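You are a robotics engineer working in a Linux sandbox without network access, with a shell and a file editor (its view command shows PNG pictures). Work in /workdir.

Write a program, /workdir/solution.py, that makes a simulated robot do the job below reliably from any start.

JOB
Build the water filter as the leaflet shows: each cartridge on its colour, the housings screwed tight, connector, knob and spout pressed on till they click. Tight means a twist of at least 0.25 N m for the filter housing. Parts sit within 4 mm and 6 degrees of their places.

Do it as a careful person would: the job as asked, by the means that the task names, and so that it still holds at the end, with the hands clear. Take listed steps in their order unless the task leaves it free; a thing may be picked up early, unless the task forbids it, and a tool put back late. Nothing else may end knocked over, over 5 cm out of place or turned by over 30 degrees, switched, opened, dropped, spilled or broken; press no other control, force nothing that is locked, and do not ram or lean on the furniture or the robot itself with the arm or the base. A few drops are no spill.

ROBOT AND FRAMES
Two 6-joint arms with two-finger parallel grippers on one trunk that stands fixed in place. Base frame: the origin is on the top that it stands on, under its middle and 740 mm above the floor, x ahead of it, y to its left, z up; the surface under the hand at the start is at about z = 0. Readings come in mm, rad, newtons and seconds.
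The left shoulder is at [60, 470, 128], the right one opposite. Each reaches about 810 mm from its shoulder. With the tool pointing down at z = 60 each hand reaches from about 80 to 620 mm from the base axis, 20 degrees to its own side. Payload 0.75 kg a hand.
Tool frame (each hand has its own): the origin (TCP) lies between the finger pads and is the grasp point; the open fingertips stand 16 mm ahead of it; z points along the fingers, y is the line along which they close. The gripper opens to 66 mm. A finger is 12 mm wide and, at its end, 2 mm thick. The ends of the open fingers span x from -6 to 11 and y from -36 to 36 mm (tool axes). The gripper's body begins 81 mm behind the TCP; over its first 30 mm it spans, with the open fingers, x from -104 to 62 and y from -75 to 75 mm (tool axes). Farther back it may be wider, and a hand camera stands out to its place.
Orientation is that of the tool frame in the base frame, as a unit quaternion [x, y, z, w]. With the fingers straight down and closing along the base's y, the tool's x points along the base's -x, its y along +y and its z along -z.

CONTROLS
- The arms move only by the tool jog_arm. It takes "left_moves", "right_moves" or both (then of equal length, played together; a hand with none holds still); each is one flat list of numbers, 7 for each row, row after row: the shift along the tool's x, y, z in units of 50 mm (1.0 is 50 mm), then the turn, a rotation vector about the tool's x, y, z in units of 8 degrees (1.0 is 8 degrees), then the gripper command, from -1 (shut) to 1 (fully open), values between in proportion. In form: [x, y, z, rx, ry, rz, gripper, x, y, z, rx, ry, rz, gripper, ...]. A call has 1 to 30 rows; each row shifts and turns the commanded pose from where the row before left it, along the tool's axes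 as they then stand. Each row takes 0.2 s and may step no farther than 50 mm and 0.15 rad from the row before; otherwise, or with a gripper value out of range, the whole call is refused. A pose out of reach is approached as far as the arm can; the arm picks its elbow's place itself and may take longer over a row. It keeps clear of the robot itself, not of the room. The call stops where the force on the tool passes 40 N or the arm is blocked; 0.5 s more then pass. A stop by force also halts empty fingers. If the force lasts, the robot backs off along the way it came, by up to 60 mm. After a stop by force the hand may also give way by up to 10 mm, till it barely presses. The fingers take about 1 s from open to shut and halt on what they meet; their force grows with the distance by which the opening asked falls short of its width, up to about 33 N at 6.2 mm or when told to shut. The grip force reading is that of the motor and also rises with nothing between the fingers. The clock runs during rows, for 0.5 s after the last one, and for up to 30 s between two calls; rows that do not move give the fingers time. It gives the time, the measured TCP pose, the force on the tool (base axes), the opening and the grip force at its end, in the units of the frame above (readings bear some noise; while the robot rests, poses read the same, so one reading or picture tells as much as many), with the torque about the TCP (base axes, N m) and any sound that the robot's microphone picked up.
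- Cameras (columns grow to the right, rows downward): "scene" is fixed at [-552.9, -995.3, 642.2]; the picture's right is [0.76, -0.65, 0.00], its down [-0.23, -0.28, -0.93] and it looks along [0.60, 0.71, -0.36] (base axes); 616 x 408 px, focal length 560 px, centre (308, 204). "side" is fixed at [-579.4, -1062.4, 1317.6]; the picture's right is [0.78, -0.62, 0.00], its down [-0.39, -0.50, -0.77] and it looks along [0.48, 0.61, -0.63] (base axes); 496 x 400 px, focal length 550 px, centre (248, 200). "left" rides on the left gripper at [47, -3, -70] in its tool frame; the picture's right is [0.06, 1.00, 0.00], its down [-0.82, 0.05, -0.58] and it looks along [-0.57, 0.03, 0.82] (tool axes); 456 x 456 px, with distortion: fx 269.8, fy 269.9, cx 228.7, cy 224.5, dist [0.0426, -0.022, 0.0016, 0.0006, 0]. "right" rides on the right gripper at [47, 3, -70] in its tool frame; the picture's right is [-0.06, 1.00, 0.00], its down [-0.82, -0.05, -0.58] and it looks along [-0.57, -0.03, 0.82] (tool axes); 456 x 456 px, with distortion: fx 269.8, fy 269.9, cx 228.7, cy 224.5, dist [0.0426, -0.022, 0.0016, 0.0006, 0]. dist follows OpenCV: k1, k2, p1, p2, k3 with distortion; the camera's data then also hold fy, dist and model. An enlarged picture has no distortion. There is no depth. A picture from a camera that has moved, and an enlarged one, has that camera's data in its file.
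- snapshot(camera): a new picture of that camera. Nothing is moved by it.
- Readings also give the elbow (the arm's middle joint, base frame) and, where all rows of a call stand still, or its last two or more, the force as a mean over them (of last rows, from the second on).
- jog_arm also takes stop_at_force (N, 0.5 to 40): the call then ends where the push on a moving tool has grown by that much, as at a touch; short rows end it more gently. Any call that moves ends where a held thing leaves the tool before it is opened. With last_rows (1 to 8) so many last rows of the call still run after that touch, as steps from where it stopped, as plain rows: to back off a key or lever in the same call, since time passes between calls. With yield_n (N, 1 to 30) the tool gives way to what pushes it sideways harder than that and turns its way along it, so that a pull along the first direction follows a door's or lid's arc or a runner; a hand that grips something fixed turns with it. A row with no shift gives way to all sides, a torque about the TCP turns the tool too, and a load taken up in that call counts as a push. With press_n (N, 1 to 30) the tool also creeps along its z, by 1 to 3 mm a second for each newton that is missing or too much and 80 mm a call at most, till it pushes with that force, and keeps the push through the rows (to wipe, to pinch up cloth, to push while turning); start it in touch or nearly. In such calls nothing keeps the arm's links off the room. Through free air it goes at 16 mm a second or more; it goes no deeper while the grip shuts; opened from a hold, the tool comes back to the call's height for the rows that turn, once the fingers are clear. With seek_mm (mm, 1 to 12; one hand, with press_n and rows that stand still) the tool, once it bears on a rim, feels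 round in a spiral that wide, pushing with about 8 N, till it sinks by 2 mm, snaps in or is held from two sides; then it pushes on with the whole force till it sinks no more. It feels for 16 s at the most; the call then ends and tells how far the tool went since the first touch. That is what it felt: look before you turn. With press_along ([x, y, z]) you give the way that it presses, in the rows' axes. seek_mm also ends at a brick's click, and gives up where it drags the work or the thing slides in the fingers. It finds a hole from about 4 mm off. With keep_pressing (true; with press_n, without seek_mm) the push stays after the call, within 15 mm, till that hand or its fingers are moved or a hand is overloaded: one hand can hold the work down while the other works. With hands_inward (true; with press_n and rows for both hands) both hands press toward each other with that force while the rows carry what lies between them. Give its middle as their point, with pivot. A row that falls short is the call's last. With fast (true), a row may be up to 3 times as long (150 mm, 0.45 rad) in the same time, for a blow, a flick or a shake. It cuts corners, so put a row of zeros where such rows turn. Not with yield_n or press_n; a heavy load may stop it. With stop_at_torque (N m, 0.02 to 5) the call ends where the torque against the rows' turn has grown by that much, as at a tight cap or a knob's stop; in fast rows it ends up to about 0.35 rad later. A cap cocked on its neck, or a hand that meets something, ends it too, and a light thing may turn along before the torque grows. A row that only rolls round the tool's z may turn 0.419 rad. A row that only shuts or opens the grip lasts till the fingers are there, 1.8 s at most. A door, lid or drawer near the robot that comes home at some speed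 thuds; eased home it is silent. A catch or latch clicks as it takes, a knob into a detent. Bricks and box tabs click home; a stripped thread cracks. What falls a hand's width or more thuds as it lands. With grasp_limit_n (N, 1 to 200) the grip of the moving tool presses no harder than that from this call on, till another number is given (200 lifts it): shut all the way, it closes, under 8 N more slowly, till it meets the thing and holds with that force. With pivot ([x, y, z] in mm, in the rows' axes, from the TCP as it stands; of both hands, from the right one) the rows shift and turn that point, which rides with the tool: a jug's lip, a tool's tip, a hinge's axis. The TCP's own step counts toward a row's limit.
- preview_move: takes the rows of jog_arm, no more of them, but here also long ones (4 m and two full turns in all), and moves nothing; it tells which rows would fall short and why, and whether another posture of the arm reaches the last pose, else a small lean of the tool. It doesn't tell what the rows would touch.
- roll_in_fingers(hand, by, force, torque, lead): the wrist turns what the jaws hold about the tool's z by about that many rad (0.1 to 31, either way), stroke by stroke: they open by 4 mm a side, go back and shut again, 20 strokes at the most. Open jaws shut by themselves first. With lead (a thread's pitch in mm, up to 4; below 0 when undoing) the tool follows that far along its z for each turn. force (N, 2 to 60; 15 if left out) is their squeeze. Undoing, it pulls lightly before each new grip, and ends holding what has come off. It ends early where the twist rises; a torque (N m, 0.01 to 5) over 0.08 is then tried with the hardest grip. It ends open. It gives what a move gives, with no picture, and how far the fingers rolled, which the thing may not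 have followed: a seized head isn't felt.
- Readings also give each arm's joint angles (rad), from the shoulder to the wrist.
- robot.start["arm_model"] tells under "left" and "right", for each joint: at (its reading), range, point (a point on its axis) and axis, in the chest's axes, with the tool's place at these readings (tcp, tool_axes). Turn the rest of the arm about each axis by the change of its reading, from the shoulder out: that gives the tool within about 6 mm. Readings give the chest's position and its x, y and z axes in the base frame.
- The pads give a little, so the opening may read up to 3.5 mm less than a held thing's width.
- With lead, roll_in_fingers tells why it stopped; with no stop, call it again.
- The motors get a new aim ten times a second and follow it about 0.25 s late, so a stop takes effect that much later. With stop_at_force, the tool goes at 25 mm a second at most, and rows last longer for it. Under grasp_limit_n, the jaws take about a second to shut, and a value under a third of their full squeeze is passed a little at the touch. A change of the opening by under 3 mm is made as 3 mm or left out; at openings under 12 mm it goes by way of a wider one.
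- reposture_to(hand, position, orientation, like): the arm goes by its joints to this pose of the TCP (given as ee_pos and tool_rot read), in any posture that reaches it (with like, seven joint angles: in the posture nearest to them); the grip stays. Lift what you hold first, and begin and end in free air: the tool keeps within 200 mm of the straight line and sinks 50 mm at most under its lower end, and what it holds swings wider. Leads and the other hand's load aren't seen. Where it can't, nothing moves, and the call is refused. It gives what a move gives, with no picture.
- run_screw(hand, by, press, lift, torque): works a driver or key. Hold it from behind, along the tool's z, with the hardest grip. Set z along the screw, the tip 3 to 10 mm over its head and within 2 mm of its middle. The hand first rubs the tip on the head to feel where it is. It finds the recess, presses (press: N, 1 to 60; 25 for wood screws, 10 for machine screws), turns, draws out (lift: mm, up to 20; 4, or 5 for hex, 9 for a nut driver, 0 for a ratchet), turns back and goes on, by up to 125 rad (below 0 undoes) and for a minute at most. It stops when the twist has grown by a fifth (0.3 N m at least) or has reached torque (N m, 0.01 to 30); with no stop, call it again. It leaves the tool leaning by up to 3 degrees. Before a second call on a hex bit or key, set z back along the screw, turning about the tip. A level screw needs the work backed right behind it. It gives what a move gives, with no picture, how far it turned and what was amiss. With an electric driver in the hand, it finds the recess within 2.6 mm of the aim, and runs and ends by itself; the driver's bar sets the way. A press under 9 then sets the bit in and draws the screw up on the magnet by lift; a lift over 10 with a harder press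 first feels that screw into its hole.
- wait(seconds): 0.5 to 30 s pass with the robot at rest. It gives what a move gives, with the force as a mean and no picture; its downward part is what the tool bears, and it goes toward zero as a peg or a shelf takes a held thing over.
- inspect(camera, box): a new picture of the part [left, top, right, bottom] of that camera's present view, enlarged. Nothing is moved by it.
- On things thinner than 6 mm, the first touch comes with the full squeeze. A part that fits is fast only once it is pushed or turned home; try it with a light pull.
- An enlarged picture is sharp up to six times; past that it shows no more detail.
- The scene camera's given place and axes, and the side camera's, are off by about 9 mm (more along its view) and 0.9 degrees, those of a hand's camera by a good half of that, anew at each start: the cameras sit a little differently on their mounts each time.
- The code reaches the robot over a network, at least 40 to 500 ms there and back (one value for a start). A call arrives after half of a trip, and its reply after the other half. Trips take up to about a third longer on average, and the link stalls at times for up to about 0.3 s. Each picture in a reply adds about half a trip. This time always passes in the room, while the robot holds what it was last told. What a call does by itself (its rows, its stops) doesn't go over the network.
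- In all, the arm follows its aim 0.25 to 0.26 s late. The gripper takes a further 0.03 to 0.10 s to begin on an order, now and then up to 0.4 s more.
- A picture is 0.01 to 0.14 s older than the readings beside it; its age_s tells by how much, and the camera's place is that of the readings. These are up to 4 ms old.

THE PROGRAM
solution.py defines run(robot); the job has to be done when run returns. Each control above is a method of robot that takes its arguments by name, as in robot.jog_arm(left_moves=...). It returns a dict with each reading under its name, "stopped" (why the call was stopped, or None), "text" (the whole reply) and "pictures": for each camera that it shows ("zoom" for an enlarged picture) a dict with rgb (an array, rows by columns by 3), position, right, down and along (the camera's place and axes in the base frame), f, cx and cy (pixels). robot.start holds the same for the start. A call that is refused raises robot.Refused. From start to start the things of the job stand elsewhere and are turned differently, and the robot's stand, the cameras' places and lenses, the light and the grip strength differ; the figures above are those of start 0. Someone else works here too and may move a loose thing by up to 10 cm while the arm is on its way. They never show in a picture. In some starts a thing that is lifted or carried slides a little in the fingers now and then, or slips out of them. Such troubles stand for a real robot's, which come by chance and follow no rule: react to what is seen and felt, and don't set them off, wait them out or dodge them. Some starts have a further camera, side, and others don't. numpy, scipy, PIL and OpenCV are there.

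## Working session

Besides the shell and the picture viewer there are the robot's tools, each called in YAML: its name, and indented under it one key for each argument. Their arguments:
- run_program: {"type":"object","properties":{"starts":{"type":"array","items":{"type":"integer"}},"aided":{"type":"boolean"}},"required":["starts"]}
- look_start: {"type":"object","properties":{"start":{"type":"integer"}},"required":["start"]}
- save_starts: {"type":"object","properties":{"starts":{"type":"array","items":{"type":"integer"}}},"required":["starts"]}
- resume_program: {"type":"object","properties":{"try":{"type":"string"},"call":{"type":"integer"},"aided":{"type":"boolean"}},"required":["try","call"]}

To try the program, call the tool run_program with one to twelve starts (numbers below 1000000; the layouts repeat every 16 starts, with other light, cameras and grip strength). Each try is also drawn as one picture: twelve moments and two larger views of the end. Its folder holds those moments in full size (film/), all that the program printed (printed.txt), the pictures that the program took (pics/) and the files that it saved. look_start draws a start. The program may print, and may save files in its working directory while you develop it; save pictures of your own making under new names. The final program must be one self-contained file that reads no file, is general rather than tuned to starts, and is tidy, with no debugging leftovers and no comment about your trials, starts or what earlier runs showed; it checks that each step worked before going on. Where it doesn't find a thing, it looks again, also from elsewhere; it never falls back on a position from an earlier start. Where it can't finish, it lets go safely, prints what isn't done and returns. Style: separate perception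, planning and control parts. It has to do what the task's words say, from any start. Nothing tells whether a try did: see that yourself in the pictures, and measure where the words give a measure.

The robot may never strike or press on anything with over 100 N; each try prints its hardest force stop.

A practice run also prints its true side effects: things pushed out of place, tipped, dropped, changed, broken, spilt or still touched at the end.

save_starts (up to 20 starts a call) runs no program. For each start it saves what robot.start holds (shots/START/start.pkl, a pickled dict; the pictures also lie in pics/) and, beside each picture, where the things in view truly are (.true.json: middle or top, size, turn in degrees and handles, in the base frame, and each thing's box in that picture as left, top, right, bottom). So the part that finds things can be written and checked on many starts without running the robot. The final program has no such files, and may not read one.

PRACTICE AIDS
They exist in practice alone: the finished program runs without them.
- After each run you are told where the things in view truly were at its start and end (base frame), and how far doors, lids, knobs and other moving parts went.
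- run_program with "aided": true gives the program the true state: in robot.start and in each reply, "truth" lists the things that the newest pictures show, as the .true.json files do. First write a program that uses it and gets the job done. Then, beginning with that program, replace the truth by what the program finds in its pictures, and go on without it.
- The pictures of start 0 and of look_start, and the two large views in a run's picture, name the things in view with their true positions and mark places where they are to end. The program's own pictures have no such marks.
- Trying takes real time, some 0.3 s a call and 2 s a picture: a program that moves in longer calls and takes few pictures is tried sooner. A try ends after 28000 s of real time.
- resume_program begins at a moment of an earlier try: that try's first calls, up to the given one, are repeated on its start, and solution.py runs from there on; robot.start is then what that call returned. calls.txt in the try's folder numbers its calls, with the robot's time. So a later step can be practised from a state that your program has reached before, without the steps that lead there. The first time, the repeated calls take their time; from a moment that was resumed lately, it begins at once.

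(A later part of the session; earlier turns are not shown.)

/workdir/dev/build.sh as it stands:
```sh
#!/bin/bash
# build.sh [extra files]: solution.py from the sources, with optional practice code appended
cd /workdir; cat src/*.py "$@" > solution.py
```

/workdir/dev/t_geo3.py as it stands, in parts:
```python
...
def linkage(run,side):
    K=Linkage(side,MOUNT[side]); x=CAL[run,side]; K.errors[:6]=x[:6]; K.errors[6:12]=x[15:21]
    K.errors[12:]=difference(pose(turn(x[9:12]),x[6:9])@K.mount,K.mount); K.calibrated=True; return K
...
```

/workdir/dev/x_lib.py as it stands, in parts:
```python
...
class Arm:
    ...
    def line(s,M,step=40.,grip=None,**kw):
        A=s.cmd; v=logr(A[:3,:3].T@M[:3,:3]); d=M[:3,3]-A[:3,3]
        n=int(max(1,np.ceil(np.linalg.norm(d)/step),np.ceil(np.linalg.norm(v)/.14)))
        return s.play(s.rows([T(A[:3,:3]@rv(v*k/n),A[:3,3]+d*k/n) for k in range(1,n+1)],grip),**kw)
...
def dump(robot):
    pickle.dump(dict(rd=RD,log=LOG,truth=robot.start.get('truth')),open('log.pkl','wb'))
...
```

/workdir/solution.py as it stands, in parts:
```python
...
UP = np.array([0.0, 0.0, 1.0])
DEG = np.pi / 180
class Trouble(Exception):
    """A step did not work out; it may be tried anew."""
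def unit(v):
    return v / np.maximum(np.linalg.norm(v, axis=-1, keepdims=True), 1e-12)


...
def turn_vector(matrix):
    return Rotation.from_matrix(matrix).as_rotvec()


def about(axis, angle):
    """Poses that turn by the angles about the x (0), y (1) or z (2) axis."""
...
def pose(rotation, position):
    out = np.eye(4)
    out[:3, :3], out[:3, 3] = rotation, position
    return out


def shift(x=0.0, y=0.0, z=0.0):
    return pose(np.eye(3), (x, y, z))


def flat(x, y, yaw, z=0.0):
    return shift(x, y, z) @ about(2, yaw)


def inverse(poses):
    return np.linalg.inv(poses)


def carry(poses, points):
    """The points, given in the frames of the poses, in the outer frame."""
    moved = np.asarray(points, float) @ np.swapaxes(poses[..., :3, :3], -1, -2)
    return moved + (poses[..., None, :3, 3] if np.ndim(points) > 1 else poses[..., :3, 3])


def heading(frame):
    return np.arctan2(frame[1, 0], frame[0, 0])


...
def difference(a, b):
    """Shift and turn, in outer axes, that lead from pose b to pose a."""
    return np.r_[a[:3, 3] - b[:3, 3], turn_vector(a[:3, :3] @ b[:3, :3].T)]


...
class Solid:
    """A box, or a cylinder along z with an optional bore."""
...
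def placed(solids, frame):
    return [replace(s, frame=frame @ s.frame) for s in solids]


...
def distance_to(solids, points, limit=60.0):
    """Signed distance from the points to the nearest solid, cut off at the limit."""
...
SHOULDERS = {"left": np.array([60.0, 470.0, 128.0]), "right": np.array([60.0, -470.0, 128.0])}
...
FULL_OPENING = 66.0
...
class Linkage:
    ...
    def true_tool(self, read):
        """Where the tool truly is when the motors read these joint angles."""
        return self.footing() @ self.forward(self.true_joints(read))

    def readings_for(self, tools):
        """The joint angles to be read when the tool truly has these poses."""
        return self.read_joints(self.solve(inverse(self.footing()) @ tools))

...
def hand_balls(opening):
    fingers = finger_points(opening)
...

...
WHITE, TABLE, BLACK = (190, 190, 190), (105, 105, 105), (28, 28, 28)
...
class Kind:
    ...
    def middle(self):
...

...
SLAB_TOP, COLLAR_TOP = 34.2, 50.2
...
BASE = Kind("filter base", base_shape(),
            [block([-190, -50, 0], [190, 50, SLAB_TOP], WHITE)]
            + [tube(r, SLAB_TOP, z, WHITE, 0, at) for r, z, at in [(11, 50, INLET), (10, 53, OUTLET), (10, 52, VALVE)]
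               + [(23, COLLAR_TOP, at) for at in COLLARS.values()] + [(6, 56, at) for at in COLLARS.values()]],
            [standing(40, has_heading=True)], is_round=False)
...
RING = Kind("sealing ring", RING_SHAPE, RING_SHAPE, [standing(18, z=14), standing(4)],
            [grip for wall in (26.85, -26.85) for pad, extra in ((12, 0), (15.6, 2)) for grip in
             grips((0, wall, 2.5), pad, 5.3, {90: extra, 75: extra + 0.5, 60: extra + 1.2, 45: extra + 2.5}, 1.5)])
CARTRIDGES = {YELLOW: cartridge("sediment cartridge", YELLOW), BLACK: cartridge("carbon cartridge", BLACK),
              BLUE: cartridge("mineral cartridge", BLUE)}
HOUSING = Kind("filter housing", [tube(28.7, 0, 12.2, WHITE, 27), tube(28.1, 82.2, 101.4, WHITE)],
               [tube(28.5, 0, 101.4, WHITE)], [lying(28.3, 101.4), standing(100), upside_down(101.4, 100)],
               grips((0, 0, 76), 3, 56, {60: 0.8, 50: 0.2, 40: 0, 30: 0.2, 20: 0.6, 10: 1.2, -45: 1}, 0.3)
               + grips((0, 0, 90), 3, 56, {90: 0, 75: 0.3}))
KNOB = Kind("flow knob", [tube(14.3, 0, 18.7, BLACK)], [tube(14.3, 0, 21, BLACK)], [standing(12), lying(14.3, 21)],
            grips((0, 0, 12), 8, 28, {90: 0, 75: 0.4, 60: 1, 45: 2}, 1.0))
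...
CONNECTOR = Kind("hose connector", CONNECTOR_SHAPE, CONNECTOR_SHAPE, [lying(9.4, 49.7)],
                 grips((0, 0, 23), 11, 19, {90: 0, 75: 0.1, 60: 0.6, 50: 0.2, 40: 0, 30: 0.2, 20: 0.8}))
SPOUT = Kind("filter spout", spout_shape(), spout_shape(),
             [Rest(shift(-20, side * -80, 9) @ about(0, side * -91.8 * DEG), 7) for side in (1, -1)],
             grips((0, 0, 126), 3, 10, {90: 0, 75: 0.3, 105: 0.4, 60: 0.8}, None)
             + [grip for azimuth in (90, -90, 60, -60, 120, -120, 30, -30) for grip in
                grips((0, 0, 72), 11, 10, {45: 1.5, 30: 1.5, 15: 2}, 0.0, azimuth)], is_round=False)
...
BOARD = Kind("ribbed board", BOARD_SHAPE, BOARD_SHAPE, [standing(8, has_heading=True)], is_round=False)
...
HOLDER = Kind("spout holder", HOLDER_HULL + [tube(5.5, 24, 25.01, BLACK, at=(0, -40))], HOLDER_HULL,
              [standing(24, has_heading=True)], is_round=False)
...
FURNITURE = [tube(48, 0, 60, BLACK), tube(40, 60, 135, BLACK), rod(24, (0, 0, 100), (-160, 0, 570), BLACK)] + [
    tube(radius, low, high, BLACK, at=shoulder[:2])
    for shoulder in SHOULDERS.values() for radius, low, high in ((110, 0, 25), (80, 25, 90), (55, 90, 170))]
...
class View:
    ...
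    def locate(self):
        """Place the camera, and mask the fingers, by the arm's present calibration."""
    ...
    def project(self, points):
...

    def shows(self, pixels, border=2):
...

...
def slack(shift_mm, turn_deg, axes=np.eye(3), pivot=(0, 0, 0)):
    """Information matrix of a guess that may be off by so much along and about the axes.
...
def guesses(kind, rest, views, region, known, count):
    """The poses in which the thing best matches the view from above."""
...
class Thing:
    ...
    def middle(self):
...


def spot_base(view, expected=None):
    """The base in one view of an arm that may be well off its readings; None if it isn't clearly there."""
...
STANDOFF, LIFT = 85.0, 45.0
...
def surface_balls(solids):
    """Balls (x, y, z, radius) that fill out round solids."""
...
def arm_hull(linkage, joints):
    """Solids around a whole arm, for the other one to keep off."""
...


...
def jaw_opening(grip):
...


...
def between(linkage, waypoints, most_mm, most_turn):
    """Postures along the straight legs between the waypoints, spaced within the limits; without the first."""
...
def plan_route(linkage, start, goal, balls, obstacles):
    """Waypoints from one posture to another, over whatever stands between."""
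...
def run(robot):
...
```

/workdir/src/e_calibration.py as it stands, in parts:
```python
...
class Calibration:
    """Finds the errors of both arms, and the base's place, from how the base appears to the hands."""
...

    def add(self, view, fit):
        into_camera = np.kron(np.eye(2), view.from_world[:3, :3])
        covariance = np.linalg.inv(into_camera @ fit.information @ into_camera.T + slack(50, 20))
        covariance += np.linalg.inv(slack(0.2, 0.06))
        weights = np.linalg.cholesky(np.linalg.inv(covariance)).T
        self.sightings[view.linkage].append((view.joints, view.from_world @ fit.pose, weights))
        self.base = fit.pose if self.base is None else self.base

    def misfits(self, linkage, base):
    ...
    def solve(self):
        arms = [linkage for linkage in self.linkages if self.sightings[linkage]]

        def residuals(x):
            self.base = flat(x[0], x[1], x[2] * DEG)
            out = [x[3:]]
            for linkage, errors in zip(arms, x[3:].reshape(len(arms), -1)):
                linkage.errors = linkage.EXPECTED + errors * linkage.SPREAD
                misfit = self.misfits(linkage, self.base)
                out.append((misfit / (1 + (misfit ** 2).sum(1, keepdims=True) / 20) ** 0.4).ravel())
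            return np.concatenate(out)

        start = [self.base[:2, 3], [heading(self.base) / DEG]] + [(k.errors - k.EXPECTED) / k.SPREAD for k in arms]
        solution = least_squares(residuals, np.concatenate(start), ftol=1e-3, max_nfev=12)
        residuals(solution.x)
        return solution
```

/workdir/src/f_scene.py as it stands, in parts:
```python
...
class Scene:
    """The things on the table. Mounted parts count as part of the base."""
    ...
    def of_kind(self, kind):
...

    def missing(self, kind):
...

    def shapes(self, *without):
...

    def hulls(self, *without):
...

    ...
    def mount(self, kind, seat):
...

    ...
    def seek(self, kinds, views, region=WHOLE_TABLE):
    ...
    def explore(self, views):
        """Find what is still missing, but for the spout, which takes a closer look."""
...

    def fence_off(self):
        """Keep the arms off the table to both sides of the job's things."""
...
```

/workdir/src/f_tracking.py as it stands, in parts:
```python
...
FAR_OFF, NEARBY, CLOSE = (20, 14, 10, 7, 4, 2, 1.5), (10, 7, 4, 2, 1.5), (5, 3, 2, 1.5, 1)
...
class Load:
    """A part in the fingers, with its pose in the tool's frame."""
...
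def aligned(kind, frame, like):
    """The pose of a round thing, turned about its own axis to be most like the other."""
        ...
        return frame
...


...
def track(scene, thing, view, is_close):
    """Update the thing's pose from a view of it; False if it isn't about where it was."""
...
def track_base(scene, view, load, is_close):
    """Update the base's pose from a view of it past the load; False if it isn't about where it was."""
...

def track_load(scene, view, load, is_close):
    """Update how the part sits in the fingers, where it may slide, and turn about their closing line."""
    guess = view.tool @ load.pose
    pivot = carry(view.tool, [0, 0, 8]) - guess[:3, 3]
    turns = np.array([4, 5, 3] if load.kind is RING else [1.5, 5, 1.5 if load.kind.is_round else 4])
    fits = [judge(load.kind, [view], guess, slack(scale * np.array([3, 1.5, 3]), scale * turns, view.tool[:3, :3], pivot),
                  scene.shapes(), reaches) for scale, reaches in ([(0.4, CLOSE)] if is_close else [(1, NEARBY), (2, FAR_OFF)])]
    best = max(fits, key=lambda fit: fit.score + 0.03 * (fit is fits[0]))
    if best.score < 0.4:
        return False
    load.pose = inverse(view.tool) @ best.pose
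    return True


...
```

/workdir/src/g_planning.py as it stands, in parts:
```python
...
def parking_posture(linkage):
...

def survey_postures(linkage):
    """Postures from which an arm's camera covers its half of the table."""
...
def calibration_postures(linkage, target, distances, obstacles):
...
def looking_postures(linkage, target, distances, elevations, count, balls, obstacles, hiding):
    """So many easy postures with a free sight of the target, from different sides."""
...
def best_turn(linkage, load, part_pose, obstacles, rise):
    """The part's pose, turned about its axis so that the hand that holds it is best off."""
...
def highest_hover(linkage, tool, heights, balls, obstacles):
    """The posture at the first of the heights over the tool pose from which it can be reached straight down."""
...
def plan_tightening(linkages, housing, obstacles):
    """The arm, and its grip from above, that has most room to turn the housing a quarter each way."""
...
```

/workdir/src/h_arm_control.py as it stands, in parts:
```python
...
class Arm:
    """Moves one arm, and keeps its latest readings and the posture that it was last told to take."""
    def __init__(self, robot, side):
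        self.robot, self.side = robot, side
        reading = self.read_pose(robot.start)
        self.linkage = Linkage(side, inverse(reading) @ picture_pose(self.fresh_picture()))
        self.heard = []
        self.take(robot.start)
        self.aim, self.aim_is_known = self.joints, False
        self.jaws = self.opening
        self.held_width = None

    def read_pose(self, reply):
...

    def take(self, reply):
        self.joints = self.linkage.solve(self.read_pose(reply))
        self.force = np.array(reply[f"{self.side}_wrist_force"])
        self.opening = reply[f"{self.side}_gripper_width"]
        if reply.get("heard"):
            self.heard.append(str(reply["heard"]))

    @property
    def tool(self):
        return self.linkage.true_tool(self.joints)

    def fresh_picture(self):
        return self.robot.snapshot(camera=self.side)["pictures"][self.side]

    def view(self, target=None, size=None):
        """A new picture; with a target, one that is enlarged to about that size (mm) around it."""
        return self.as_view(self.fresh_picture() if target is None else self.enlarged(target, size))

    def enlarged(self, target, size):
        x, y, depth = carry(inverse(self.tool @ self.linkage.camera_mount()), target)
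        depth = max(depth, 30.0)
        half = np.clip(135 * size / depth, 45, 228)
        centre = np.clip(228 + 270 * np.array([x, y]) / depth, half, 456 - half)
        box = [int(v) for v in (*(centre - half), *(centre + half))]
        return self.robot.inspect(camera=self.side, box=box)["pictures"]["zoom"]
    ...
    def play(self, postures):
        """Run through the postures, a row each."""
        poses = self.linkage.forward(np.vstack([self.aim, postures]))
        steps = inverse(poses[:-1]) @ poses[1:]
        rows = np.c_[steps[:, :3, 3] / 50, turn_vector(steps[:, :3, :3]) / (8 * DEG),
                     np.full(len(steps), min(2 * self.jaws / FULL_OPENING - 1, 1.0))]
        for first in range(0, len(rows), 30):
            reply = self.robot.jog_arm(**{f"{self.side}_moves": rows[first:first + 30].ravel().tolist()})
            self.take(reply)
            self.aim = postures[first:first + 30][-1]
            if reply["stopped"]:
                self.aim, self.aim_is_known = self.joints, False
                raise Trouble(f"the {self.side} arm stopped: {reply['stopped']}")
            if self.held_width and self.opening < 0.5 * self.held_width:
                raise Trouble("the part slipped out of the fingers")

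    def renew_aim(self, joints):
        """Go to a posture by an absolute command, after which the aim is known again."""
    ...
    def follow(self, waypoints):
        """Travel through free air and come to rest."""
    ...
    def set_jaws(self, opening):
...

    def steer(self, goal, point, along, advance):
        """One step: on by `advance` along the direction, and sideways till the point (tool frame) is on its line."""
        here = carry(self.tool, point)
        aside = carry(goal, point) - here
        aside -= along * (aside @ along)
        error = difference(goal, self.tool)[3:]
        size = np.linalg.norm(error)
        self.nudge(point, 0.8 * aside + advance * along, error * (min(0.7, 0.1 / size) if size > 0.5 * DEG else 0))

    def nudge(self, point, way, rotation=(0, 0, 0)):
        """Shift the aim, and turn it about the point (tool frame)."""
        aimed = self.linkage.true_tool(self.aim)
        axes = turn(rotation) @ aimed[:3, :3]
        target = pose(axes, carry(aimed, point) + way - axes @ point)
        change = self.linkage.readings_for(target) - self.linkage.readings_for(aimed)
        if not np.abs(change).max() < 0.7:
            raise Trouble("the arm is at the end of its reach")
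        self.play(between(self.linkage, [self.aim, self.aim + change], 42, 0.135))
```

```bash
cd /workdir && python3 - <<'EOF'
def sub(path, a, b, n=1):
    s=open(path).read(); assert a in s, (path,a); open(path,'w').write(s.replace(a,b) if n==0 else s.replace(a,b,n))
f='src/h_arm_control.py'
sub(f,'        self.held_width = None\n','        self.load = None\n')
sub(f,'''            if self.held_width and self.opening < 0.5 * self.held_width:
                raise Trouble("the part slipped out of the fingers")
''','''            if self.load and not self.is_holding:
                raise Trouble(f"the {self.load.kind.name} slipped out of the fingers")
''')
sub(f,'''    def fresh_picture(self):''','''    @property
    def is_holding(self):
        return self.load is not None and self.opening > min(0.5 * self.load.grip.width, 5.0)

    def balls(self):
        """Balls around the hand and what it holds."""
        held = [surface_balls(placed(self.load.kind.hull, self.load.pose))] if self.load else []
        return np.vstack([hand_balls(self.opening), *held])

    def fresh_picture(self):''')
s=open(f).read()
a=s.index('    def steer(self'); b=s.index('    def nudge(self')
s=s[:a]+s[b:]
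s+='''

class Stroke:
    """Leads a point of the tool along a straight line to its goal, step by step, and feels what it meets.

    Friction in the joints reads as force and makes the tool trail its aim, so each step corrects the
    last, and the force counts from what it was in free motion.
    """

    def __init__(self, arm, along, goal, point):
        self.arm, self.along, self.goal, self.point = arm, along, goal, np.asarray(point, float)
        self.free_forces, self.free_lag = [], np.zeros(6)

    @property
    def error(self):
        return carry(self.goal, self.point) - carry(self.arm.tool, self.point)

    @property
    def left(self):
        return self.error @ self.along

    @property
    def aside(self):
        return self.error - self.left * self.along

    @property
    def push(self):
        free = np.median(self.free_forces[-5:]) if len(self.free_forces) > 1 else 14.0
        return -self.arm.force @ self.along - free

    def step(self, advance, is_guided=False):
        """Go on and correct the course; where the part is guided by its seat, only a gross error."""
        aside, twist = self.aside, difference(self.goal, self.arm.tool)[3:]
        off, angle, left = np.linalg.norm(aside), np.linalg.norm(twist), self.left
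        sideways = unit(aside) * (0.4 * max(off - 1.2, 0) if is_guided else 0.8 * off)
        turning = unit(twist) * min(0.7 * angle, 0.1) * (angle > (2.0 if is_guided else 0.5) * DEG)
        self.arm.nudge(self.point, sideways + advance * self.along, turning)
        if left - self.left > max(0.65 * advance, 0.8) and self.push < 4:
            self.free_forces.append(-self.arm.force @ self.along)
            self.free_lag = self.arm.aim - self.arm.joints

    def run_to(self, end, pace, limit=12.0, within=np.inf, is_guided=False):
        """Go on till `end` mm are left and the point is so near its line. False if the push passes the limit first."""
        patience = 6
        for _ in range(70):
            remaining = self.left - end
            if self.push > limit:
                return False
            if remaining < 0.7 and (np.linalg.norm(self.aside) < within or not patience):
                return True
            patience -= remaining < 0.7
            self.step(np.clip(0.55 * remaining, 1.5, pace) * (remaining >= 0.7), is_guided)
        raise Trouble("the arm doesn't follow its aim")

    def press(self, limit):
        """Push on until there is a click, or the push passes the limit."""
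        self.arm.heard.clear()
        for _ in range(40):
            if self.arm.heard or self.push > limit or self.left < -8:
                return
            self.step(2.0, is_guided=True)

    def relax(self, back=0.0):
        """Take the push off, and draw the aim back by so much more."""
        eased = self.arm.linkage.true_tool(self.arm.joints + self.free_lag)
        self.arm.play(between(self.arm.linkage, [self.arm.aim, self.arm.linkage.readings_for(
            shift(*-back * self.along) @ eased)], 42, 0.135))

    def back_out(self, distance, pace):
        """Return along the line till so much is left."""
        Stroke(self.arm, -self.along, shift(*-(distance + 10) * self.along) @ self.goal, self.point).run_to(10, pace, 20)
'''
open(f,'w').write(s)
EOF
cat > src/i_workcell.py <<'EOF'


# ======================================================================
# Control: both arms, and looking about
# ======================================================================


class Workcell:
    """Moves one arm at a time clear of everything, and keeps the scene up to date."""

    def __init__(self, robot):
        self.arms = [Arm(robot, side) for side in SHOULDERS]
        self.linkages = [arm.linkage for arm in self.arms]
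        self.scene = Scene()
        self.parked = set()

    def arm_of(self, linkage):
        return self.arms[self.linkages.index(linkage)]

    def other(self, arm):
        return self.arms[1 - self.arms.index(arm)]

    def nearest_arms(self, place):
        return sorted(self.arms, key=lambda arm: np.linalg.norm(place - arm.linkage.shoulder))

    def travel(self, arm, joints):
        other = self.other(arm)
        obstacles = self.scene.obstacles() + arm_hull(other.linkage, other.joints)
        arm.follow(plan_route(arm.linkage, arm.joints, joints, arm.balls(), obstacles)[1:])

    def park(self, arm):
        if arm not in self.parked:
            self.travel(arm, parking_posture(arm.linkage))
            self.parked.add(arm)

    def go(self, arm, joints):
        self.park(self.other(arm))
        self.parked.discard(arm)
        self.travel(arm, joints)

    def views_from(self, arm, postures, target=None, size=None):
        """Views from those of the postures that the arm can get to."""
        for posture in postures:
            try:
                self.go(arm, posture)
            except Trouble:
                if arm.load and not arm.is_holding:
                    raise
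            else:
                yield arm.view(target, size)

    def views_around(self, target, count, size=None, distances=(280, 350), elevations=(50, 65, 80)):
        """Views of a place from several sides, by the arm that holds a part or else the nearest that can."""
        for arm in [arm for arm in self.arms if arm.load] or self.nearest_arms(target):
            postures = looking_postures(arm.linkage, target, distances, elevations, count, arm.balls(),
                                        self.scene.obstacles(), [s for s in self.scene.hulls() if distance_to([s], target) > 0])
            if len(postures):
                return list(self.views_from(arm, postures, target if size else None, size))
        return []

    def survey(self):
        """Look over the table, calibrate the arms, and find the job's things."""
        scene = self.scene
        views = [arm.view() for arm in self.arms]
        for arm in self.arms:
            self.park(arm)
        for arm in self.arms:
            views += self.views_from(arm, survey_postures(arm.linkage))
        views += self.calibrate(views)
        for view in views:
            view.locate()
        scene.explore(views)
        if any(scene.missing(kind) > 0 for kinds in SEARCH_ORDER for kind in kinds):
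            views = list(self.sweep())
            scene.explore(views)
        for holder in scene.of_kind(HOLDER):
            scene.seek([SPOUT], self.views_around(holder.middle + 70 * UP, 3, 260, (300, 350), (45, 55, 70)))
        scene.fence_off()

    def calibrate(self, views):
        """Find the base, and calibrate both arms on it. Gives the views that this took."""
        calibration, more = Calibration(self.linkages), []
        calibration.begin(views[::-1])
        for arm in self.arms[::-1]:
            for distances in ((290, 360, 450), (320, 400)):
                target = carry(calibration.base, SLAB_TOP * UP)
                for view in self.views_from(arm, calibration_postures(arm.linkage, target, distances, self.scene.obstacles())):
                    calibration.use(view)
                    more.append(view)
                if len(calibration.sightings[arm.linkage]) >= 7:
                    break
            if len(calibration.sightings[arm.linkage]) < 4:
                raise Trouble(f"the {arm.side} hand doesn't see the base well enough")
            arm.linkage.calibrated = True
        self.scene.base.pose = calibration.base
        self.scene.things.append(self.scene.base)
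        return more

    def sweep(self):
        """Views of the whole table, piece by piece."""
        for row, y in enumerate(np.linspace(-420, 560, 6)):
            for x in (170, 430)[::1 - 2 * (row % 2)]:
                yield from self.views_around(np.array([x, y, 20.0]), 1, distances=(330, 400), elevations=(65, 80))

    def search(self, kind, near):
        """Look for a part that is missing: around the place, if there is one, and then all over the table."""
        if near is not None:
            views = self.views_around(np.r_[near[:2], 20.0], 3)
            self.scene.seek([kind], views, near[:2] + [[-190], [190]])
        if self.scene.missing(kind) > 0:
            self.scene.seek([kind], list(self.sweep()))

    def find_base(self):
        """Look for the base from farther off."""
        base = self.scene.base
        for view in self.views_around(carry(base.pose, SLAB_TOP * UP), 3, distances=(360, 430)):
            load = next((arm.load for arm in self.arms if arm.load), None)
            if refind_base(self.scene, view, load):
                return
        raise Trouble("the base isn't to be seen")
EOF
cat > src/j_job.py <<'EOF'


# ======================================================================
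# Control: the job
# ======================================================================

ATTEMPTS = 7
PADS = (3.0, 0.0, 10.0)
RING_TILT = 8 * DEG
TIGHT = 0.4
SEARCH_OFFSETS = [(0, 0), (0, 0), (1.3, 0), (-1.3, 0), (0, 1.3), (0, -1.3)]


class Job:
    """Takes the parts to their places, one step of the leaflet after the other."""

    def __init__(self, robot):
        self.robot = robot
        self.cell = Workcell(robot)
        self.scene = self.cell.scene
        self.arm = self.cell.arms[0]
        self.last_seen = None

    def persist(self, action, step):
        """Repeat the action, setting things right after each trouble, till it says that it is done."""
        for _ in range(ATTEMPTS):
            try:
                if action(step):
                    return
            except Trouble as trouble:
                print(f"{step.kind.name}: {trouble}")
                self.recover()
        raise Trouble(f"the {step.kind.name} didn't get into its place")

    def fit(self, step):
        """Take a part for the step to the base, or else to a place from which that can be done."""
        if not self.scene.of_kind(step.kind) or self.last_seen is not None:
            self.cell.search(step.kind, self.last_seen)
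            self.last_seen = None
        if not self.scene.of_kind(step.kind):
            raise Trouble("there is none to be seen")
        transfer = plan_step(self.cell.linkages, self.scene, step)
        self.pick(transfer)
        if transfer.table_pose is not None:
            self.set_down(transfer.table_pose)
            return False
        self.insert(step)
        return self.check(step)

    def approach(self, transfer):
        """Bring the open fingers around the thing, correcting by what the camera sees on the way."""
        arm = self.arm = self.cell.arm_of(transfer.linkage)
        thing, grip = transfer.thing, transfer.grip
        planned = thing.pose = thing.pose @ transfer.turn
        arm.jaws = jaw_opening(grip)
        self.cell.go(arm, arm.linkage.readings_for(planned @ grip.tool @ shift(z=-STANDOFF)))
        if not track(self.scene, thing, arm.view(), False):
            self.lose(thing)
        moved = difference(thing.pose @ grip.tool, planned @ grip.tool)
        if np.linalg.norm(moved[:3]) > 22 or np.linalg.norm(moved[3:]) > 20 * DEG:
            raise Trouble("it isn't where it was")
        stroke = Stroke(arm, (thing.pose @ grip.tool)[:3, 2], thing.pose @ grip.tool, PADS)
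        if stroke.run_to(38, 16, within=2.5):
            if not track(self.scene, thing, arm.view(thing.middle, 1.5 * thing.kind.size + 20), True):
                stroke.back_out(STANDOFF, 20)
                self.lose(thing)
            stroke.goal = thing.pose @ grip.tool
            stroke.run_to(0, 7, 8, within=1.2)
        if stroke.push > 4:
            stroke.relax(2)
        if stroke.left > min(0.6 * grip.width, 8):
            stroke.back_out(STANDOFF, 12)
            raise Trouble("the fingers met something on their way")
        return stroke

    def lose(self, thing):
        self.scene.things.remove(thing)
        self.last_seen = thing.middle
        raise Trouble("it has gone from its place")

    def pick(self, transfer):
        thing, grip = transfer.thing, transfer.grip
        stroke = self.approach(transfer)
        arm = self.arm
        held = inverse(arm.tool) @ thing.pose
        arm.set_jaws(0)
        if abs(arm.opening + 0.8 - grip.width) > min(4.5, 0.45 * grip.width):
            arm.set_jaws(jaw_opening(grip))
            stroke.back_out(STANDOFF, 12)
            raise Trouble("the fingers didn't close on it")
        self.scene.things.remove(thing)
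        arm.load = Load(thing.kind, grip, shift(y=-(held @ grip.tool)[1, 3]) @ held)
        if not Stroke(arm, UP, shift(z=LIFT + 10) @ arm.tool, held[:3, 3]).run_to(10, 10, 18):
            raise Trouble("it doesn't come free")

    def hover(self, part_pose, heights):
        """Carry the part over a pose, which it gives back turned as suits the hand."""
        arm, obstacles = self.arm, self.scene.obstacles()
        part_pose = best_turn(arm.linkage, arm.load, part_pose, obstacles, heights[-1])
        self.cell.go(arm, highest_hover(arm.linkage, part_pose @ inverse(arm.load.pose), heights, arm.balls(), obstacles))
        return part_pose

    def release(self, stroke):
        arm, grip = self.arm, self.arm.load.grip
        if stroke.push > 3:
            stroke.relax(2)
        arm.load = None
        arm.set_jaws(jaw_opening(grip))
        self.withdraw()

    def withdraw(self, distance=STANDOFF):
        arm = self.arm
        Stroke(arm, -arm.tool[:3, 2], arm.tool @ shift(z=-distance - 12), PADS).run_to(15, 14, 20)

    def set_down(self, table_pose):
        arm, load = self.arm, self.arm.load
        table_pose = self.hover(table_pose, [LIFT])
        track_load(self.scene, arm.view(), load, False)
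        table_pose = aligned(load.kind, table_pose, arm.tool @ load.pose)
        stroke = Stroke(arm, -UP, table_pose @ inverse(load.pose), carry(load.pose, load.kind.middle))
        stroke.run_to(7, 10)
        stroke.run_to(-9, 2.5, 6, is_guided=True)
        self.scene.things.append(Thing(load.kind, table_pose))
        self.release(stroke)

    def sight(self, step, is_close):
        """See how the base stands and how the part sits in the fingers."""
        arm, scene = self.arm, self.scene
        seat = carry(scene.base.pose @ step.pose(step.mouth), [0, 0, 10])
        view = arm.view(seat, 110 if step.kind in (KNOB, CONNECTOR, SPOUT) else 150) if is_close else arm.view()
        return track_base(scene, view, arm.load, is_close) and track_load(scene, view, arm.load, is_close)

    def seat_goal(self, step, offset=(0, 0)):
        """The pose of the tool that has the part where it is to be let go."""
        load = self.arm.load
        seat = aligned(step.kind, self.scene.base.pose @ shift(*offset) @ step.pose(step.let_go), self.arm.tool @ load.pose)
        if step.kind is RING:
            wall = load.grip.tool[1, 3]
            seat = seat @ shift(y=wall + 0.8 * np.sign(wall)) @ about(0, np.sign(wall) * RING_TILT) @ shift(y=-wall)
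        return seat @ inverse(load.pose)

    def insert(self, step):
        arm, scene = self.arm, self.scene
        depth, free = step.mouth - step.let_go, step.clear - step.let_go
        for _ in range(2):
            self.hover(scene.base.pose @ step.pose(step.let_go), free + np.array([70, 45, HOVER]))
            if self.sight(step, False):
                break
            self.cell.find_base()
        else:
            raise Trouble("it can't be made out over its place")
        stroke = Stroke(arm, -scene.base.pose[:3, 2], self.seat_goal(step), arm.load.pose[:3, 3])
        if step.kind is HOUSING and not (stroke.run_to(free + 6, 14, within=1.5) and stroke.run_to(depth + 25, 12, 9)):
            stroke.back_out(free + HOVER, 10)
            raise Trouble("it doesn't pass over the cartridge")
        for offset in SEARCH_OFFSETS:
            stroke.run_to(depth + (16 if step.kind is RING else 10), 14, within=1.5)
            self.sight(step, True)
            stroke.goal, stroke.point = self.seat_goal(step, offset), arm.load.pose[:3, 3]
            if self.enter(step, stroke):
                return self.release(stroke)
            stroke.back_out(depth + 18, 8)
        stroke.back_out(free + HOVER, 10)
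        raise Trouble("it doesn't go into its place")

    def enter(self, step, stroke):
        """Lead the part from just over its seat to where it is let go; False if it sticks on the way."""
        depth = step.mouth - step.let_go
        if step.kind is RING:
            stroke.run_to(7, 2.5, 7, within=0.6)
            stroke.run_to(0, 2, 6, within=0.6)
            return stroke.left < 3
        stroke.run_to(depth + 2, 2.5, 7, within=0.6)
        stroke.run_to(depth - 3, 2, 7)
        if stroke.left > max(depth - 3, 1.5) + 0.7:
            return False
        stroke.run_to(3, 4, 7, is_guided=True)
        stroke.press(step.push)
        return bool(self.arm.heard) if step.clicks else stroke.left < 3

    def check(self, step):
        """Look whether the part sits in its place; if so it counts as mounted."""
        scene = self.scene
        seat = carry(scene.base.pose @ step.pose(step.let_go if step.kind is HOUSING else step.home), step.kind.middle)
        view = self.arm.view(seat, 1.3 * step.kind.size + 70)
        height = step.let_go if step.kind is HOUSING else step.home
        scene.things.append(Thing(step.kind, scene.base.pose @ step.pose(height)))
        track_base(scene, view, None, True)
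        scene.things.pop()
        fit = fit_seated(scene, step, [view], height)
        scene.mount(step.kind, step.pose(step.home))
        return True

    def tighten(self, step):
        """Take the housing from above and screw it down until the twist rises."""
        scene = self.scene
        housing = Thing(HOUSING, scene.base.pose @ step.pose(step.let_go))
        transfer = plan_tightening(self.cell.linkages, housing, scene.obstacles())
        arm = self.arm = self.cell.arm_of(transfer.linkage)
        arm.jaws = FULL_OPENING
        place = step.pose(step.let_go) @ transfer.turn @ transfer.grip.tool
        self.cell.go(arm, highest_hover(arm.linkage, scene.base.pose @ place, [STANDOFF, 60, 45], arm.balls(), scene.obstacles()))
        if not track_base(scene, arm.view(), None, False):
            self.cell.find_base()
            return False
        stroke = Stroke(arm, -scene.base.pose[:3, 2], scene.base.pose @ place, PADS)
        if not (stroke.run_to(35, 12, within=1.5) and stroke.run_to(0, 8, 8, within=1.0)):
            stroke.back_out(45, 12)
            raise Trouble("the fingers don't get around it")
        for _ in range(3):
            reply = self.robot.roll_in_fingers(hand=arm.side, by=12.6, force=20, torque=TIGHT, lead=3)
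            arm.take(reply)
            if reply["stopped"]:
                break
        arm.jaws = FULL_OPENING
        arm.renew_aim(arm.joints)
        self.withdraw(45)
        return True

    def recover(self):
        """Get the hand empty and into free air."""
        arm = self.arm
        if arm.load:
            arm.set_jaws(0)
        raise Trouble("no recovery yet")

    def build(self):
        self.cell.survey()
        for step in STEPS:
            self.do(step)

    def do(self, step):
        self.persist(self.fit, step)
        if step.kind is HOUSING:
            self.persist(self.tighten, step)
EOF
python3 - <<'EOF'
def sub(path, a, b, n=1):
    s=open(path).read(); assert a in s, (path,a); open(path,'w').write(s.replace(a,b) if n==0 else s.replace(a,b,n))
f='/workdir/src/e_calibration.py'
sub(f,'''    def add(self, view, fit):
''','''    def begin(self, views):
        """Find the base in the view that shows it best, and then in the others."""
        sightings = []
        for view in views:
            fit = spot_base(view)
            sightings.append((fit.merit * min(fit.count / 140, 1), view, fit))
            if sightings[-1][0] > 0.55:
                break
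        merit, best_view, fit = max(sightings, key=lambda sighting: sighting[0])
        if merit < 0.3:
            raise Trouble("the base isn't to be seen")
        self.base = fit.pose
        self.add(best_view, fit)
        for view in views:
            if view is not best_view:
                self.use(view)

    def use(self, view):
        """Improve the calibration by the view, if that shows the base clearly."""
        view.locate()
        if view.shows(view.project(carry(self.base, SLAB_TOP * UP))):
            fit = spot_base(view, self.base)
            if fit.score > 0.6 and fit.likeness > 0.35 and fit.count > 80:
                self.add(view, fit)

    def add(self, view, fit):
''')
sub(f,'''        self.base = fit.pose if self.base is None else self.base
''','''        self.solve()
''')
sub(f,'''        solution = least_squares(residuals, np.concatenate(start), ftol=1e-3, max_nfev=12)
        residuals(solution.x)
        return solution
''','''        residuals(least_squares(residuals, np.concatenate(start), ftol=1e-3, max_nfev=12).x)
''')
f='/workdir/src/f_tracking.py'
sub(f,'''def track_load(''','''def refind_base(scene, view, load):
    """Update the pose of a base that may have been moved; False if the view doesn't show it."""
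    base = scene.base
    others = scene.shapes(base) + (placed(load.kind.shape, view.tool @ load.pose) if load else [])
    starts = [flat(*base.pose[:2, 3], heading(base.pose))] + guesses(
        BASE, BASE.rests[0], [view], base.pose[:2, 3] + [[-130], [130]], FURNITURE, 3)
    best = max((judge(base.kind, [view], start, slack((15, 15, 3), (0.7, 0.7, 6)), others, FAR_OFF) for start in starts),
               key=lambda fit: fit.merit)
    if best.score < 0.55 or best.likeness < 0.35:
        return False
    base.pose = best.pose
    return True


def track_load(''')
EOF
cat > dev/log.py <<'EOF'


# ---------------- practice only: logging, checkpoints
import pickle, time, base64, traceback
np.set_printoptions(precision=1, suppress=True, linewidth=250)
T0 = time.time()
DEV = dict(calls=0, truth={}, trace=open('trace.txt', 'w'), views=[], last=None, pics=0, t=0)
def say(*a): print(*a); print(*a, file=DEV['trace'], flush=True)
def note(*a): print(*a, file=DEV['trace'], flush=True)
class Counting:
    def __init__(s, r): s.r = r; s.start = r.start; s.Refused = r.Refused
    def __getattr__(s, name):
        f = getattr(s.r, name)
        def call(**kw):
            DEV['calls'] += 1
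            try: rep = f(**kw)
            except s.r.Refused as e: say('REFUSED', name, str(e)[:200]); raise
            DEV['t'] = rep.get('t', DEV['t']); DEV['last'] = rep
            if rep.get('pictures'): DEV['truth'] = rep.get('truth') or []; DEV['pics'] += 1
            if rep.get('stopped'): say('  STOPPED', name, rep['stopped'], 'call', DEV['calls'])
            if rep.get('heard'): say('  HEARD', rep['heard'], 'call', DEV['calls'])
            if name == 'roll_in_fingers': say('  rolled', rep.get('fingers rolled'), rep.get('strokes'))
            return rep
        return call
def truth_near(name, p):
    t = [x for x in DEV['truth'] if x['name'] == name]
    return min(t, key=lambda x: np.linalg.norm(np.array(x['centre']) - p)) if t else None
def tstr(name, p):
    t = truth_near(name, p)
    return '' if not t else 'TRUE %s y%.0f t%s z%s' % (np.array(t['centre']), t['yaw'], t['tilt'], t['foot_top_z'])
_as_view = Arm.as_view
def as_view(self, p):
    v = _as_view(self, p); v.number = len(DEV['views'])
    DEV['views'].append(dict(side=self.side, pic={k: (cv2.imencode('.png', np.ascontiguousarray(p[k]))[1] if k == 'rgb' else p[k]) for k in p}, joints=v.joints, opening=v.opening, call=DEV['calls'], truth=DEV['truth']))
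    return v
Arm.as_view = as_view
_judge = judge
def judge(*a, **k):
    f = _judge(*a, **k); DEV.setdefault('fits', []).append(f); return f
def scene_state(S):
    return dict(things=[(t.kind.name, t.pose.copy()) for t in S.things], mounted=[(t.kind.name, t.pose.copy()) for t in S.mounted],
                fences=[(s.frame, s.half) for s in S.fences])
def load_state(l): return l and (l.kind.name, l.grip.tool, l.grip.width, l.pose.copy())
def fitstr(): return ' '.join('%.2f/%.2f/%d' % (f.score, f.likeness, f.count) for f in DEV['fits'][:5])
def wrap_tracker(name):
    fn = globals()[name]
    def w(scene, *a):
        DEV['fits'] = []
        view = a[1] if name == 'track' else a[0]
        obj = a[0] if name == 'track' else a[1] if name == 'track_load' else scene.base
        before = obj.pose.copy()
        DEV['views'][view.number].setdefault('uses', []).append((name, scene_state(scene), scene.things.index(obj) if name == 'track' else load_state(a[1]), a[2] if len(a) > 2 else None))
        r = fn(scene, *a)
        d = difference(obj.pose, before)
        p = view.tool @ obj.pose if name == 'track_load' else obj.pose
        mid = carry(p, obj.kind.middle if 'base' not in name else [0, 0, 29])
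        (note if r else say)('   %s #%d %s %s d%s r%s at %s %s' % (name, view.number, r, fitstr(), d[:3], d[3:] / DEG, mid, tstr(obj.kind.name, mid)))
        return r
    globals()[name] = w
for _n in ('track', 'track_base', 'track_load', 'refind_base'): wrap_tracker(_n)
_fit_seated = fit_seated
def fit_seated(scene, step, views, height):
    DEV['views'][views[0].number].setdefault('uses', []).append(('seated', scene_state(scene), STEPS.index(step), height))
    f = _fit_seated(scene, step, views, height); p = carry(scene.base.pose @ step.pose(height), step.kind.middle)
    say('  seated #%d %.2f/%.2f/%d' % (views[0].number, f.score, f.likeness, f.count), f.pose[:3, 3], turn_vector(f.pose[:3, :3]) / DEG, tstr(step.kind.name, p))
    return f
fit_seated.__name__ = 'fit_seated'
_step = Stroke.step
def step_(self, advance, is_guided=False):
    try: _step(self, advance, is_guided)
    finally:
        a = self.arm; f = a.force; lat = f - self.along * (f @ self.along)
        lag = (carry(a.linkage.true_tool(a.aim), self.point) - carry(a.tool, self.point)) @ self.along
        note('      %d adv%.1f left%.1f off%.1f tw%.1f push%.0f(%.0f) lag%.1f lat%.0f w%.1f' % (DEV['calls'], advance, self.left, np.linalg.norm(self.aside), np.linalg.norm(difference(self.goal, a.tool)[3:]) / DEG, self.push, -f @ self.along, lag, np.linalg.norm(lat), a.opening))
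Stroke.step = step_
def wrap_method(cls, name):
    fn = getattr(cls, name)
    def w(self, *a, **k):
        note('  >', name, DEV['calls'])
        r = fn(self, *a, **k)
        if name == 'enter': say('  enter', r, 'left %.1f push %.0f' % (a[1].left, a[1].push), 'call', DEV['calls'])
        return r
    setattr(cls, name, w)
for _n in ('approach', 'pick', 'hover', 'release', 'set_down', 'insert', 'enter', 'tighten', 'recover'): wrap_method(Job, _n)
_plan_step = plan_step
def plan_step(linkages, scene, step):
    tr = _plan_step(linkages, scene, step)
    say(' plan %s at %s %s slope %.0f cost %.1f' % (step.kind.name, tr.thing.middle[:2].round(), 'LR'[linkages.index(tr.linkage)], np.degrees(np.arcsin(-tr.grip.tool[2, 2])), tr.cost),
        '' if tr.table_pose is None else 'STAGE %s' % tr.table_pose[:3, 3])
    return tr
KINDS = {k.name: k for k in [BASE, RING, BOARD, HOLDER, HOUSING, CONNECTOR, KNOB, SPOUT, LEAFLET, *CARTRIDGES.values()]}
def save(job, index):
    c = job.cell
    st = dict(index=index, calls=DEV['calls'], scene=scene_state(c.scene), arm=c.arms.index(job.arm), parked=[a in c.parked for a in c.arms],
              arms=[dict(errors=a.linkage.errors, mount=a.linkage.mount, aim=a.aim, known=a.aim_is_known, jaws=a.jaws) for a in c.arms])
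    pickle.dump(st, open('ck%02d.pkl' % index, 'wb'))
def restore(job, st):
    c = job.cell; S = c.scene
    for a, d, p in zip(c.arms, st['arms'], st['parked']):
        a.linkage.errors, a.linkage.mount, a.linkage.calibrated = d['errors'], d['mount'], True
        a.aim, a.aim_is_known, a.jaws = d['aim'], d['known'], d['jaws']
        if p: c.parked.add(a)
    for n, p in st['scene']['things']:
        if n == BASE.name: S.base.pose = p; S.things.append(S.base)
        else: S.things.append(Thing(KINDS[n], p))
    for n, p in st['scene']['mounted']: S.mount(KINDS[n], p)
    S.fences = [Solid(f, h, BLACK) for f, h in st['scene']['fences']]
    job.arm = c.arms[st['arm']]; DEV['calls'] += st['calls']
def dev_run(robot, checkpoint=None, steps=None):
    robot = Counting(robot); job = None
    try:
        if checkpoint: robot.start = robot.wait(seconds=0.5)
        job = Job(robot); first = 0
        if checkpoint:
            st = pickle.loads(base64.b64decode(checkpoint)); restore(job, st); first = st['index']
        else:
            job.cell.survey(); S = job.scene
            say('surveyed %.0fs' % (time.time() - T0), 'missing', [k.name for k in KINDS.values() if k is not BASE and S.missing(k) > 0], 'base', S.base.pose[:2, 3], round(heading(S.base.pose) / DEG))
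        for i in (steps if steps is not None else range(first, len(STEPS))):
            save(job, i); say('STEP %d call %d t %.0f real %.0f' % (i, DEV['calls'], DEV['t'], time.time() - T0))
            job.do(STEPS[i])
        save(job, i + 1); say('END call %d t %.0f real %.0f' % (DEV['calls'], DEV['t'], time.time() - T0))
        for a in job.cell.arms: job.cell.park(a)
    except Exception:
        say('call', DEV['calls'], traceback.format_exc()[-900:])
    if job: pickle.dump(dict(views=DEV['views'], arms={a.side: (a.linkage.errors, a.linkage.mount) for a in job.cell.arms}), open('views.pkl', 'wb'))
EOF
cat > dev/mk.sh <<'EOF'
#!/bin/bash
# mk.sh STEPS [RUNDIR CKINDEX]: practice build; STEPS is a python expression or None
cd /workdir
if [ -n "$2" ]; then CK="'$(base64 -w0 runs/$2/ck$(printf %02d $3).pkl)'"; python3 -c "import pickle;print('resume at call',pickle.load(open('runs/$2/ck%02d.pkl'%$3,'rb'))['calls'])"; else CK=None; fi
printf "\ndef run(robot): dev_run(robot, $CK, $1)\n" > /tmp/tail.py
dev/build.sh dev/log.py $EXTRA /tmp/tail.py; python3 -m py_compile solution.py && rm -rf __pycache__
EOF
chmod +x dev/mk.sh; dev/mk.sh "range(4)"; python3 -m pyflakes solution.py 2>&1 | head
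```

```text
python3.13: No module named pyflakes
```

run_program:
  starts: [3]
  aided: true

```text
start 3: the program ran to its end; ended at 451 s after 342 calls; force stops 0; side effects: none; picture: runs/032_start3/film.png
truly, at the start (base frame, mm): filter base middle [295.0, 50.0, 29.0], turned -90.0 degrees; sealing ring middle [184.0, 354.0, 17.0], turned -93.0 degrees; sediment cartridge middle [458.0, 473.0, 48.0], turned 139.0 degrees; sealing ring middle [274.0, 350.0, 17.0], turned -93.0 degrees; carbon cartridge middle [131.0, 250.0, 48.0], turned 101.0 degrees; sealing ring middle [364.0, 345.0, 17.0], turned -93.0 degrees; mineral cartridge middle [446.0, 275.0, 48.0], turned 49.0 degrees; filter housing middle [233.0, -371.0, 28.0], turned -117.0 degrees; filter housing middle [446.0, -166.0, 28.0], turned 78.0 degrees; filter housing middle [430.0, 106.0, 28.0], turned 121.0 degrees; hose connector middle [209.0, -84.0, 10.0], turned 137.0 degrees; flow knob middle [457.0, -64.0, 11.0], turned -126.0 degrees; filter spout middle [504.0, -369.0, 85.0], turned -41.0 degrees; ribbed board middle [274.0, 350.0, 7.0], turned -93.0 degrees; filter leaflet middle [609.0, 50.0, 133.0], turned -90.0 degrees; spout holder middle [483.0, -333.0, 13.0], turned -101.0 degrees
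truly, at the end (base frame, mm): filter base middle [295.0, 50.0, 29.0], turned -90.0 degrees; sealing ring middle [294.0, -15.0, 37.0], turned -105.0 degrees; sediment cartridge middle [458.0, 473.0, 48.0], turned 139.0 degrees; sealing ring middle [295.0, 155.0, 37.0], turned -33.0 degrees; carbon cartridge middle [296.0, 70.0, 82.0], turned 175.0 degrees; sealing ring middle [295.0, 70.0, 37.0], turned -60.0 degrees; mineral cartridge middle [446.0, 275.0, 48.0], turned 49.0 degrees; filter housing middle [233.0, -371.0, 28.0], turned -117.0 degrees; filter housing middle [446.0, -166.0, 28.0], turned 78.0 degrees; filter housing middle [430.0, 106.0, 28.0], turned 121.0 degrees; hose connector middle [209.0, -84.0, 10.0], turned 137.0 degrees; flow knob middle [457.0, -64.0, 11.0], turned -126.0 degrees; filter spout middle [504.0, -369.0, 85.0], turned -41.0 degrees; blue cross handle middle [265.0, -605.0, 14.0], turned -30.0 degrees; red cross handle middle [265.0, -505.0, 14.0], turned -70.0 degrees; valve shroud middle [370.0, -595.0, 14.0], turned -90.0 degrees
surveyed 180s missing [] base [295.9  48.3] -90
STEP 0 call 69 t 164 real 180
 plan sealing ring at [364. 345.] L slope 90 cost 6.5 
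  enter True left 1.0 push 7 call 119
  seated #35 0.90/0.85/163 [-0.1  0.  -0.7] [-1.4  2.  -0. ] TRUE [295.  70.  37.] y-60 t0 z[34.0, 39.0]
STEP 1 call 131 t 234 real 246
 plan sealing ring at [273. 349.] L slope 90 cost 6.5 
  enter True left -0.3 push -0 call 176
  seated #40 0.80/0.80/162 [-0.1 -0.1 -1.1] [-0.9  0.2 -0. ] TRUE [295. 155.  37.] y-33 t0 z[34.0, 39.0]
STEP 2 call 187 t 290 real 299
 plan sealing ring at [183. 352.] L slope 90 cost 6.7 
  enter True left -1.7 push -2 call 262
  seated #45 0.91/0.84/165 [ 0.  -0.8 -0.7] [0.1 1.1 0. ] TRUE [294. -15.  37.] y-105 t0 z[34.0, 39.0]
STEP 3 call 276 t 379 real 371
 plan carbon cartridge at [131. 248.] L slope 90 cost 0.3 
  enter True left -1.3 push 9 call 330
  seated #50 0.82/0.80/103 [ 0.5  0.8 -1. ] [-0.1  0.3 -0. ] TRUE [296.  70.  82.] y175 t0 z[34.0, 129.0]
END call 341 t 445 real 431
```

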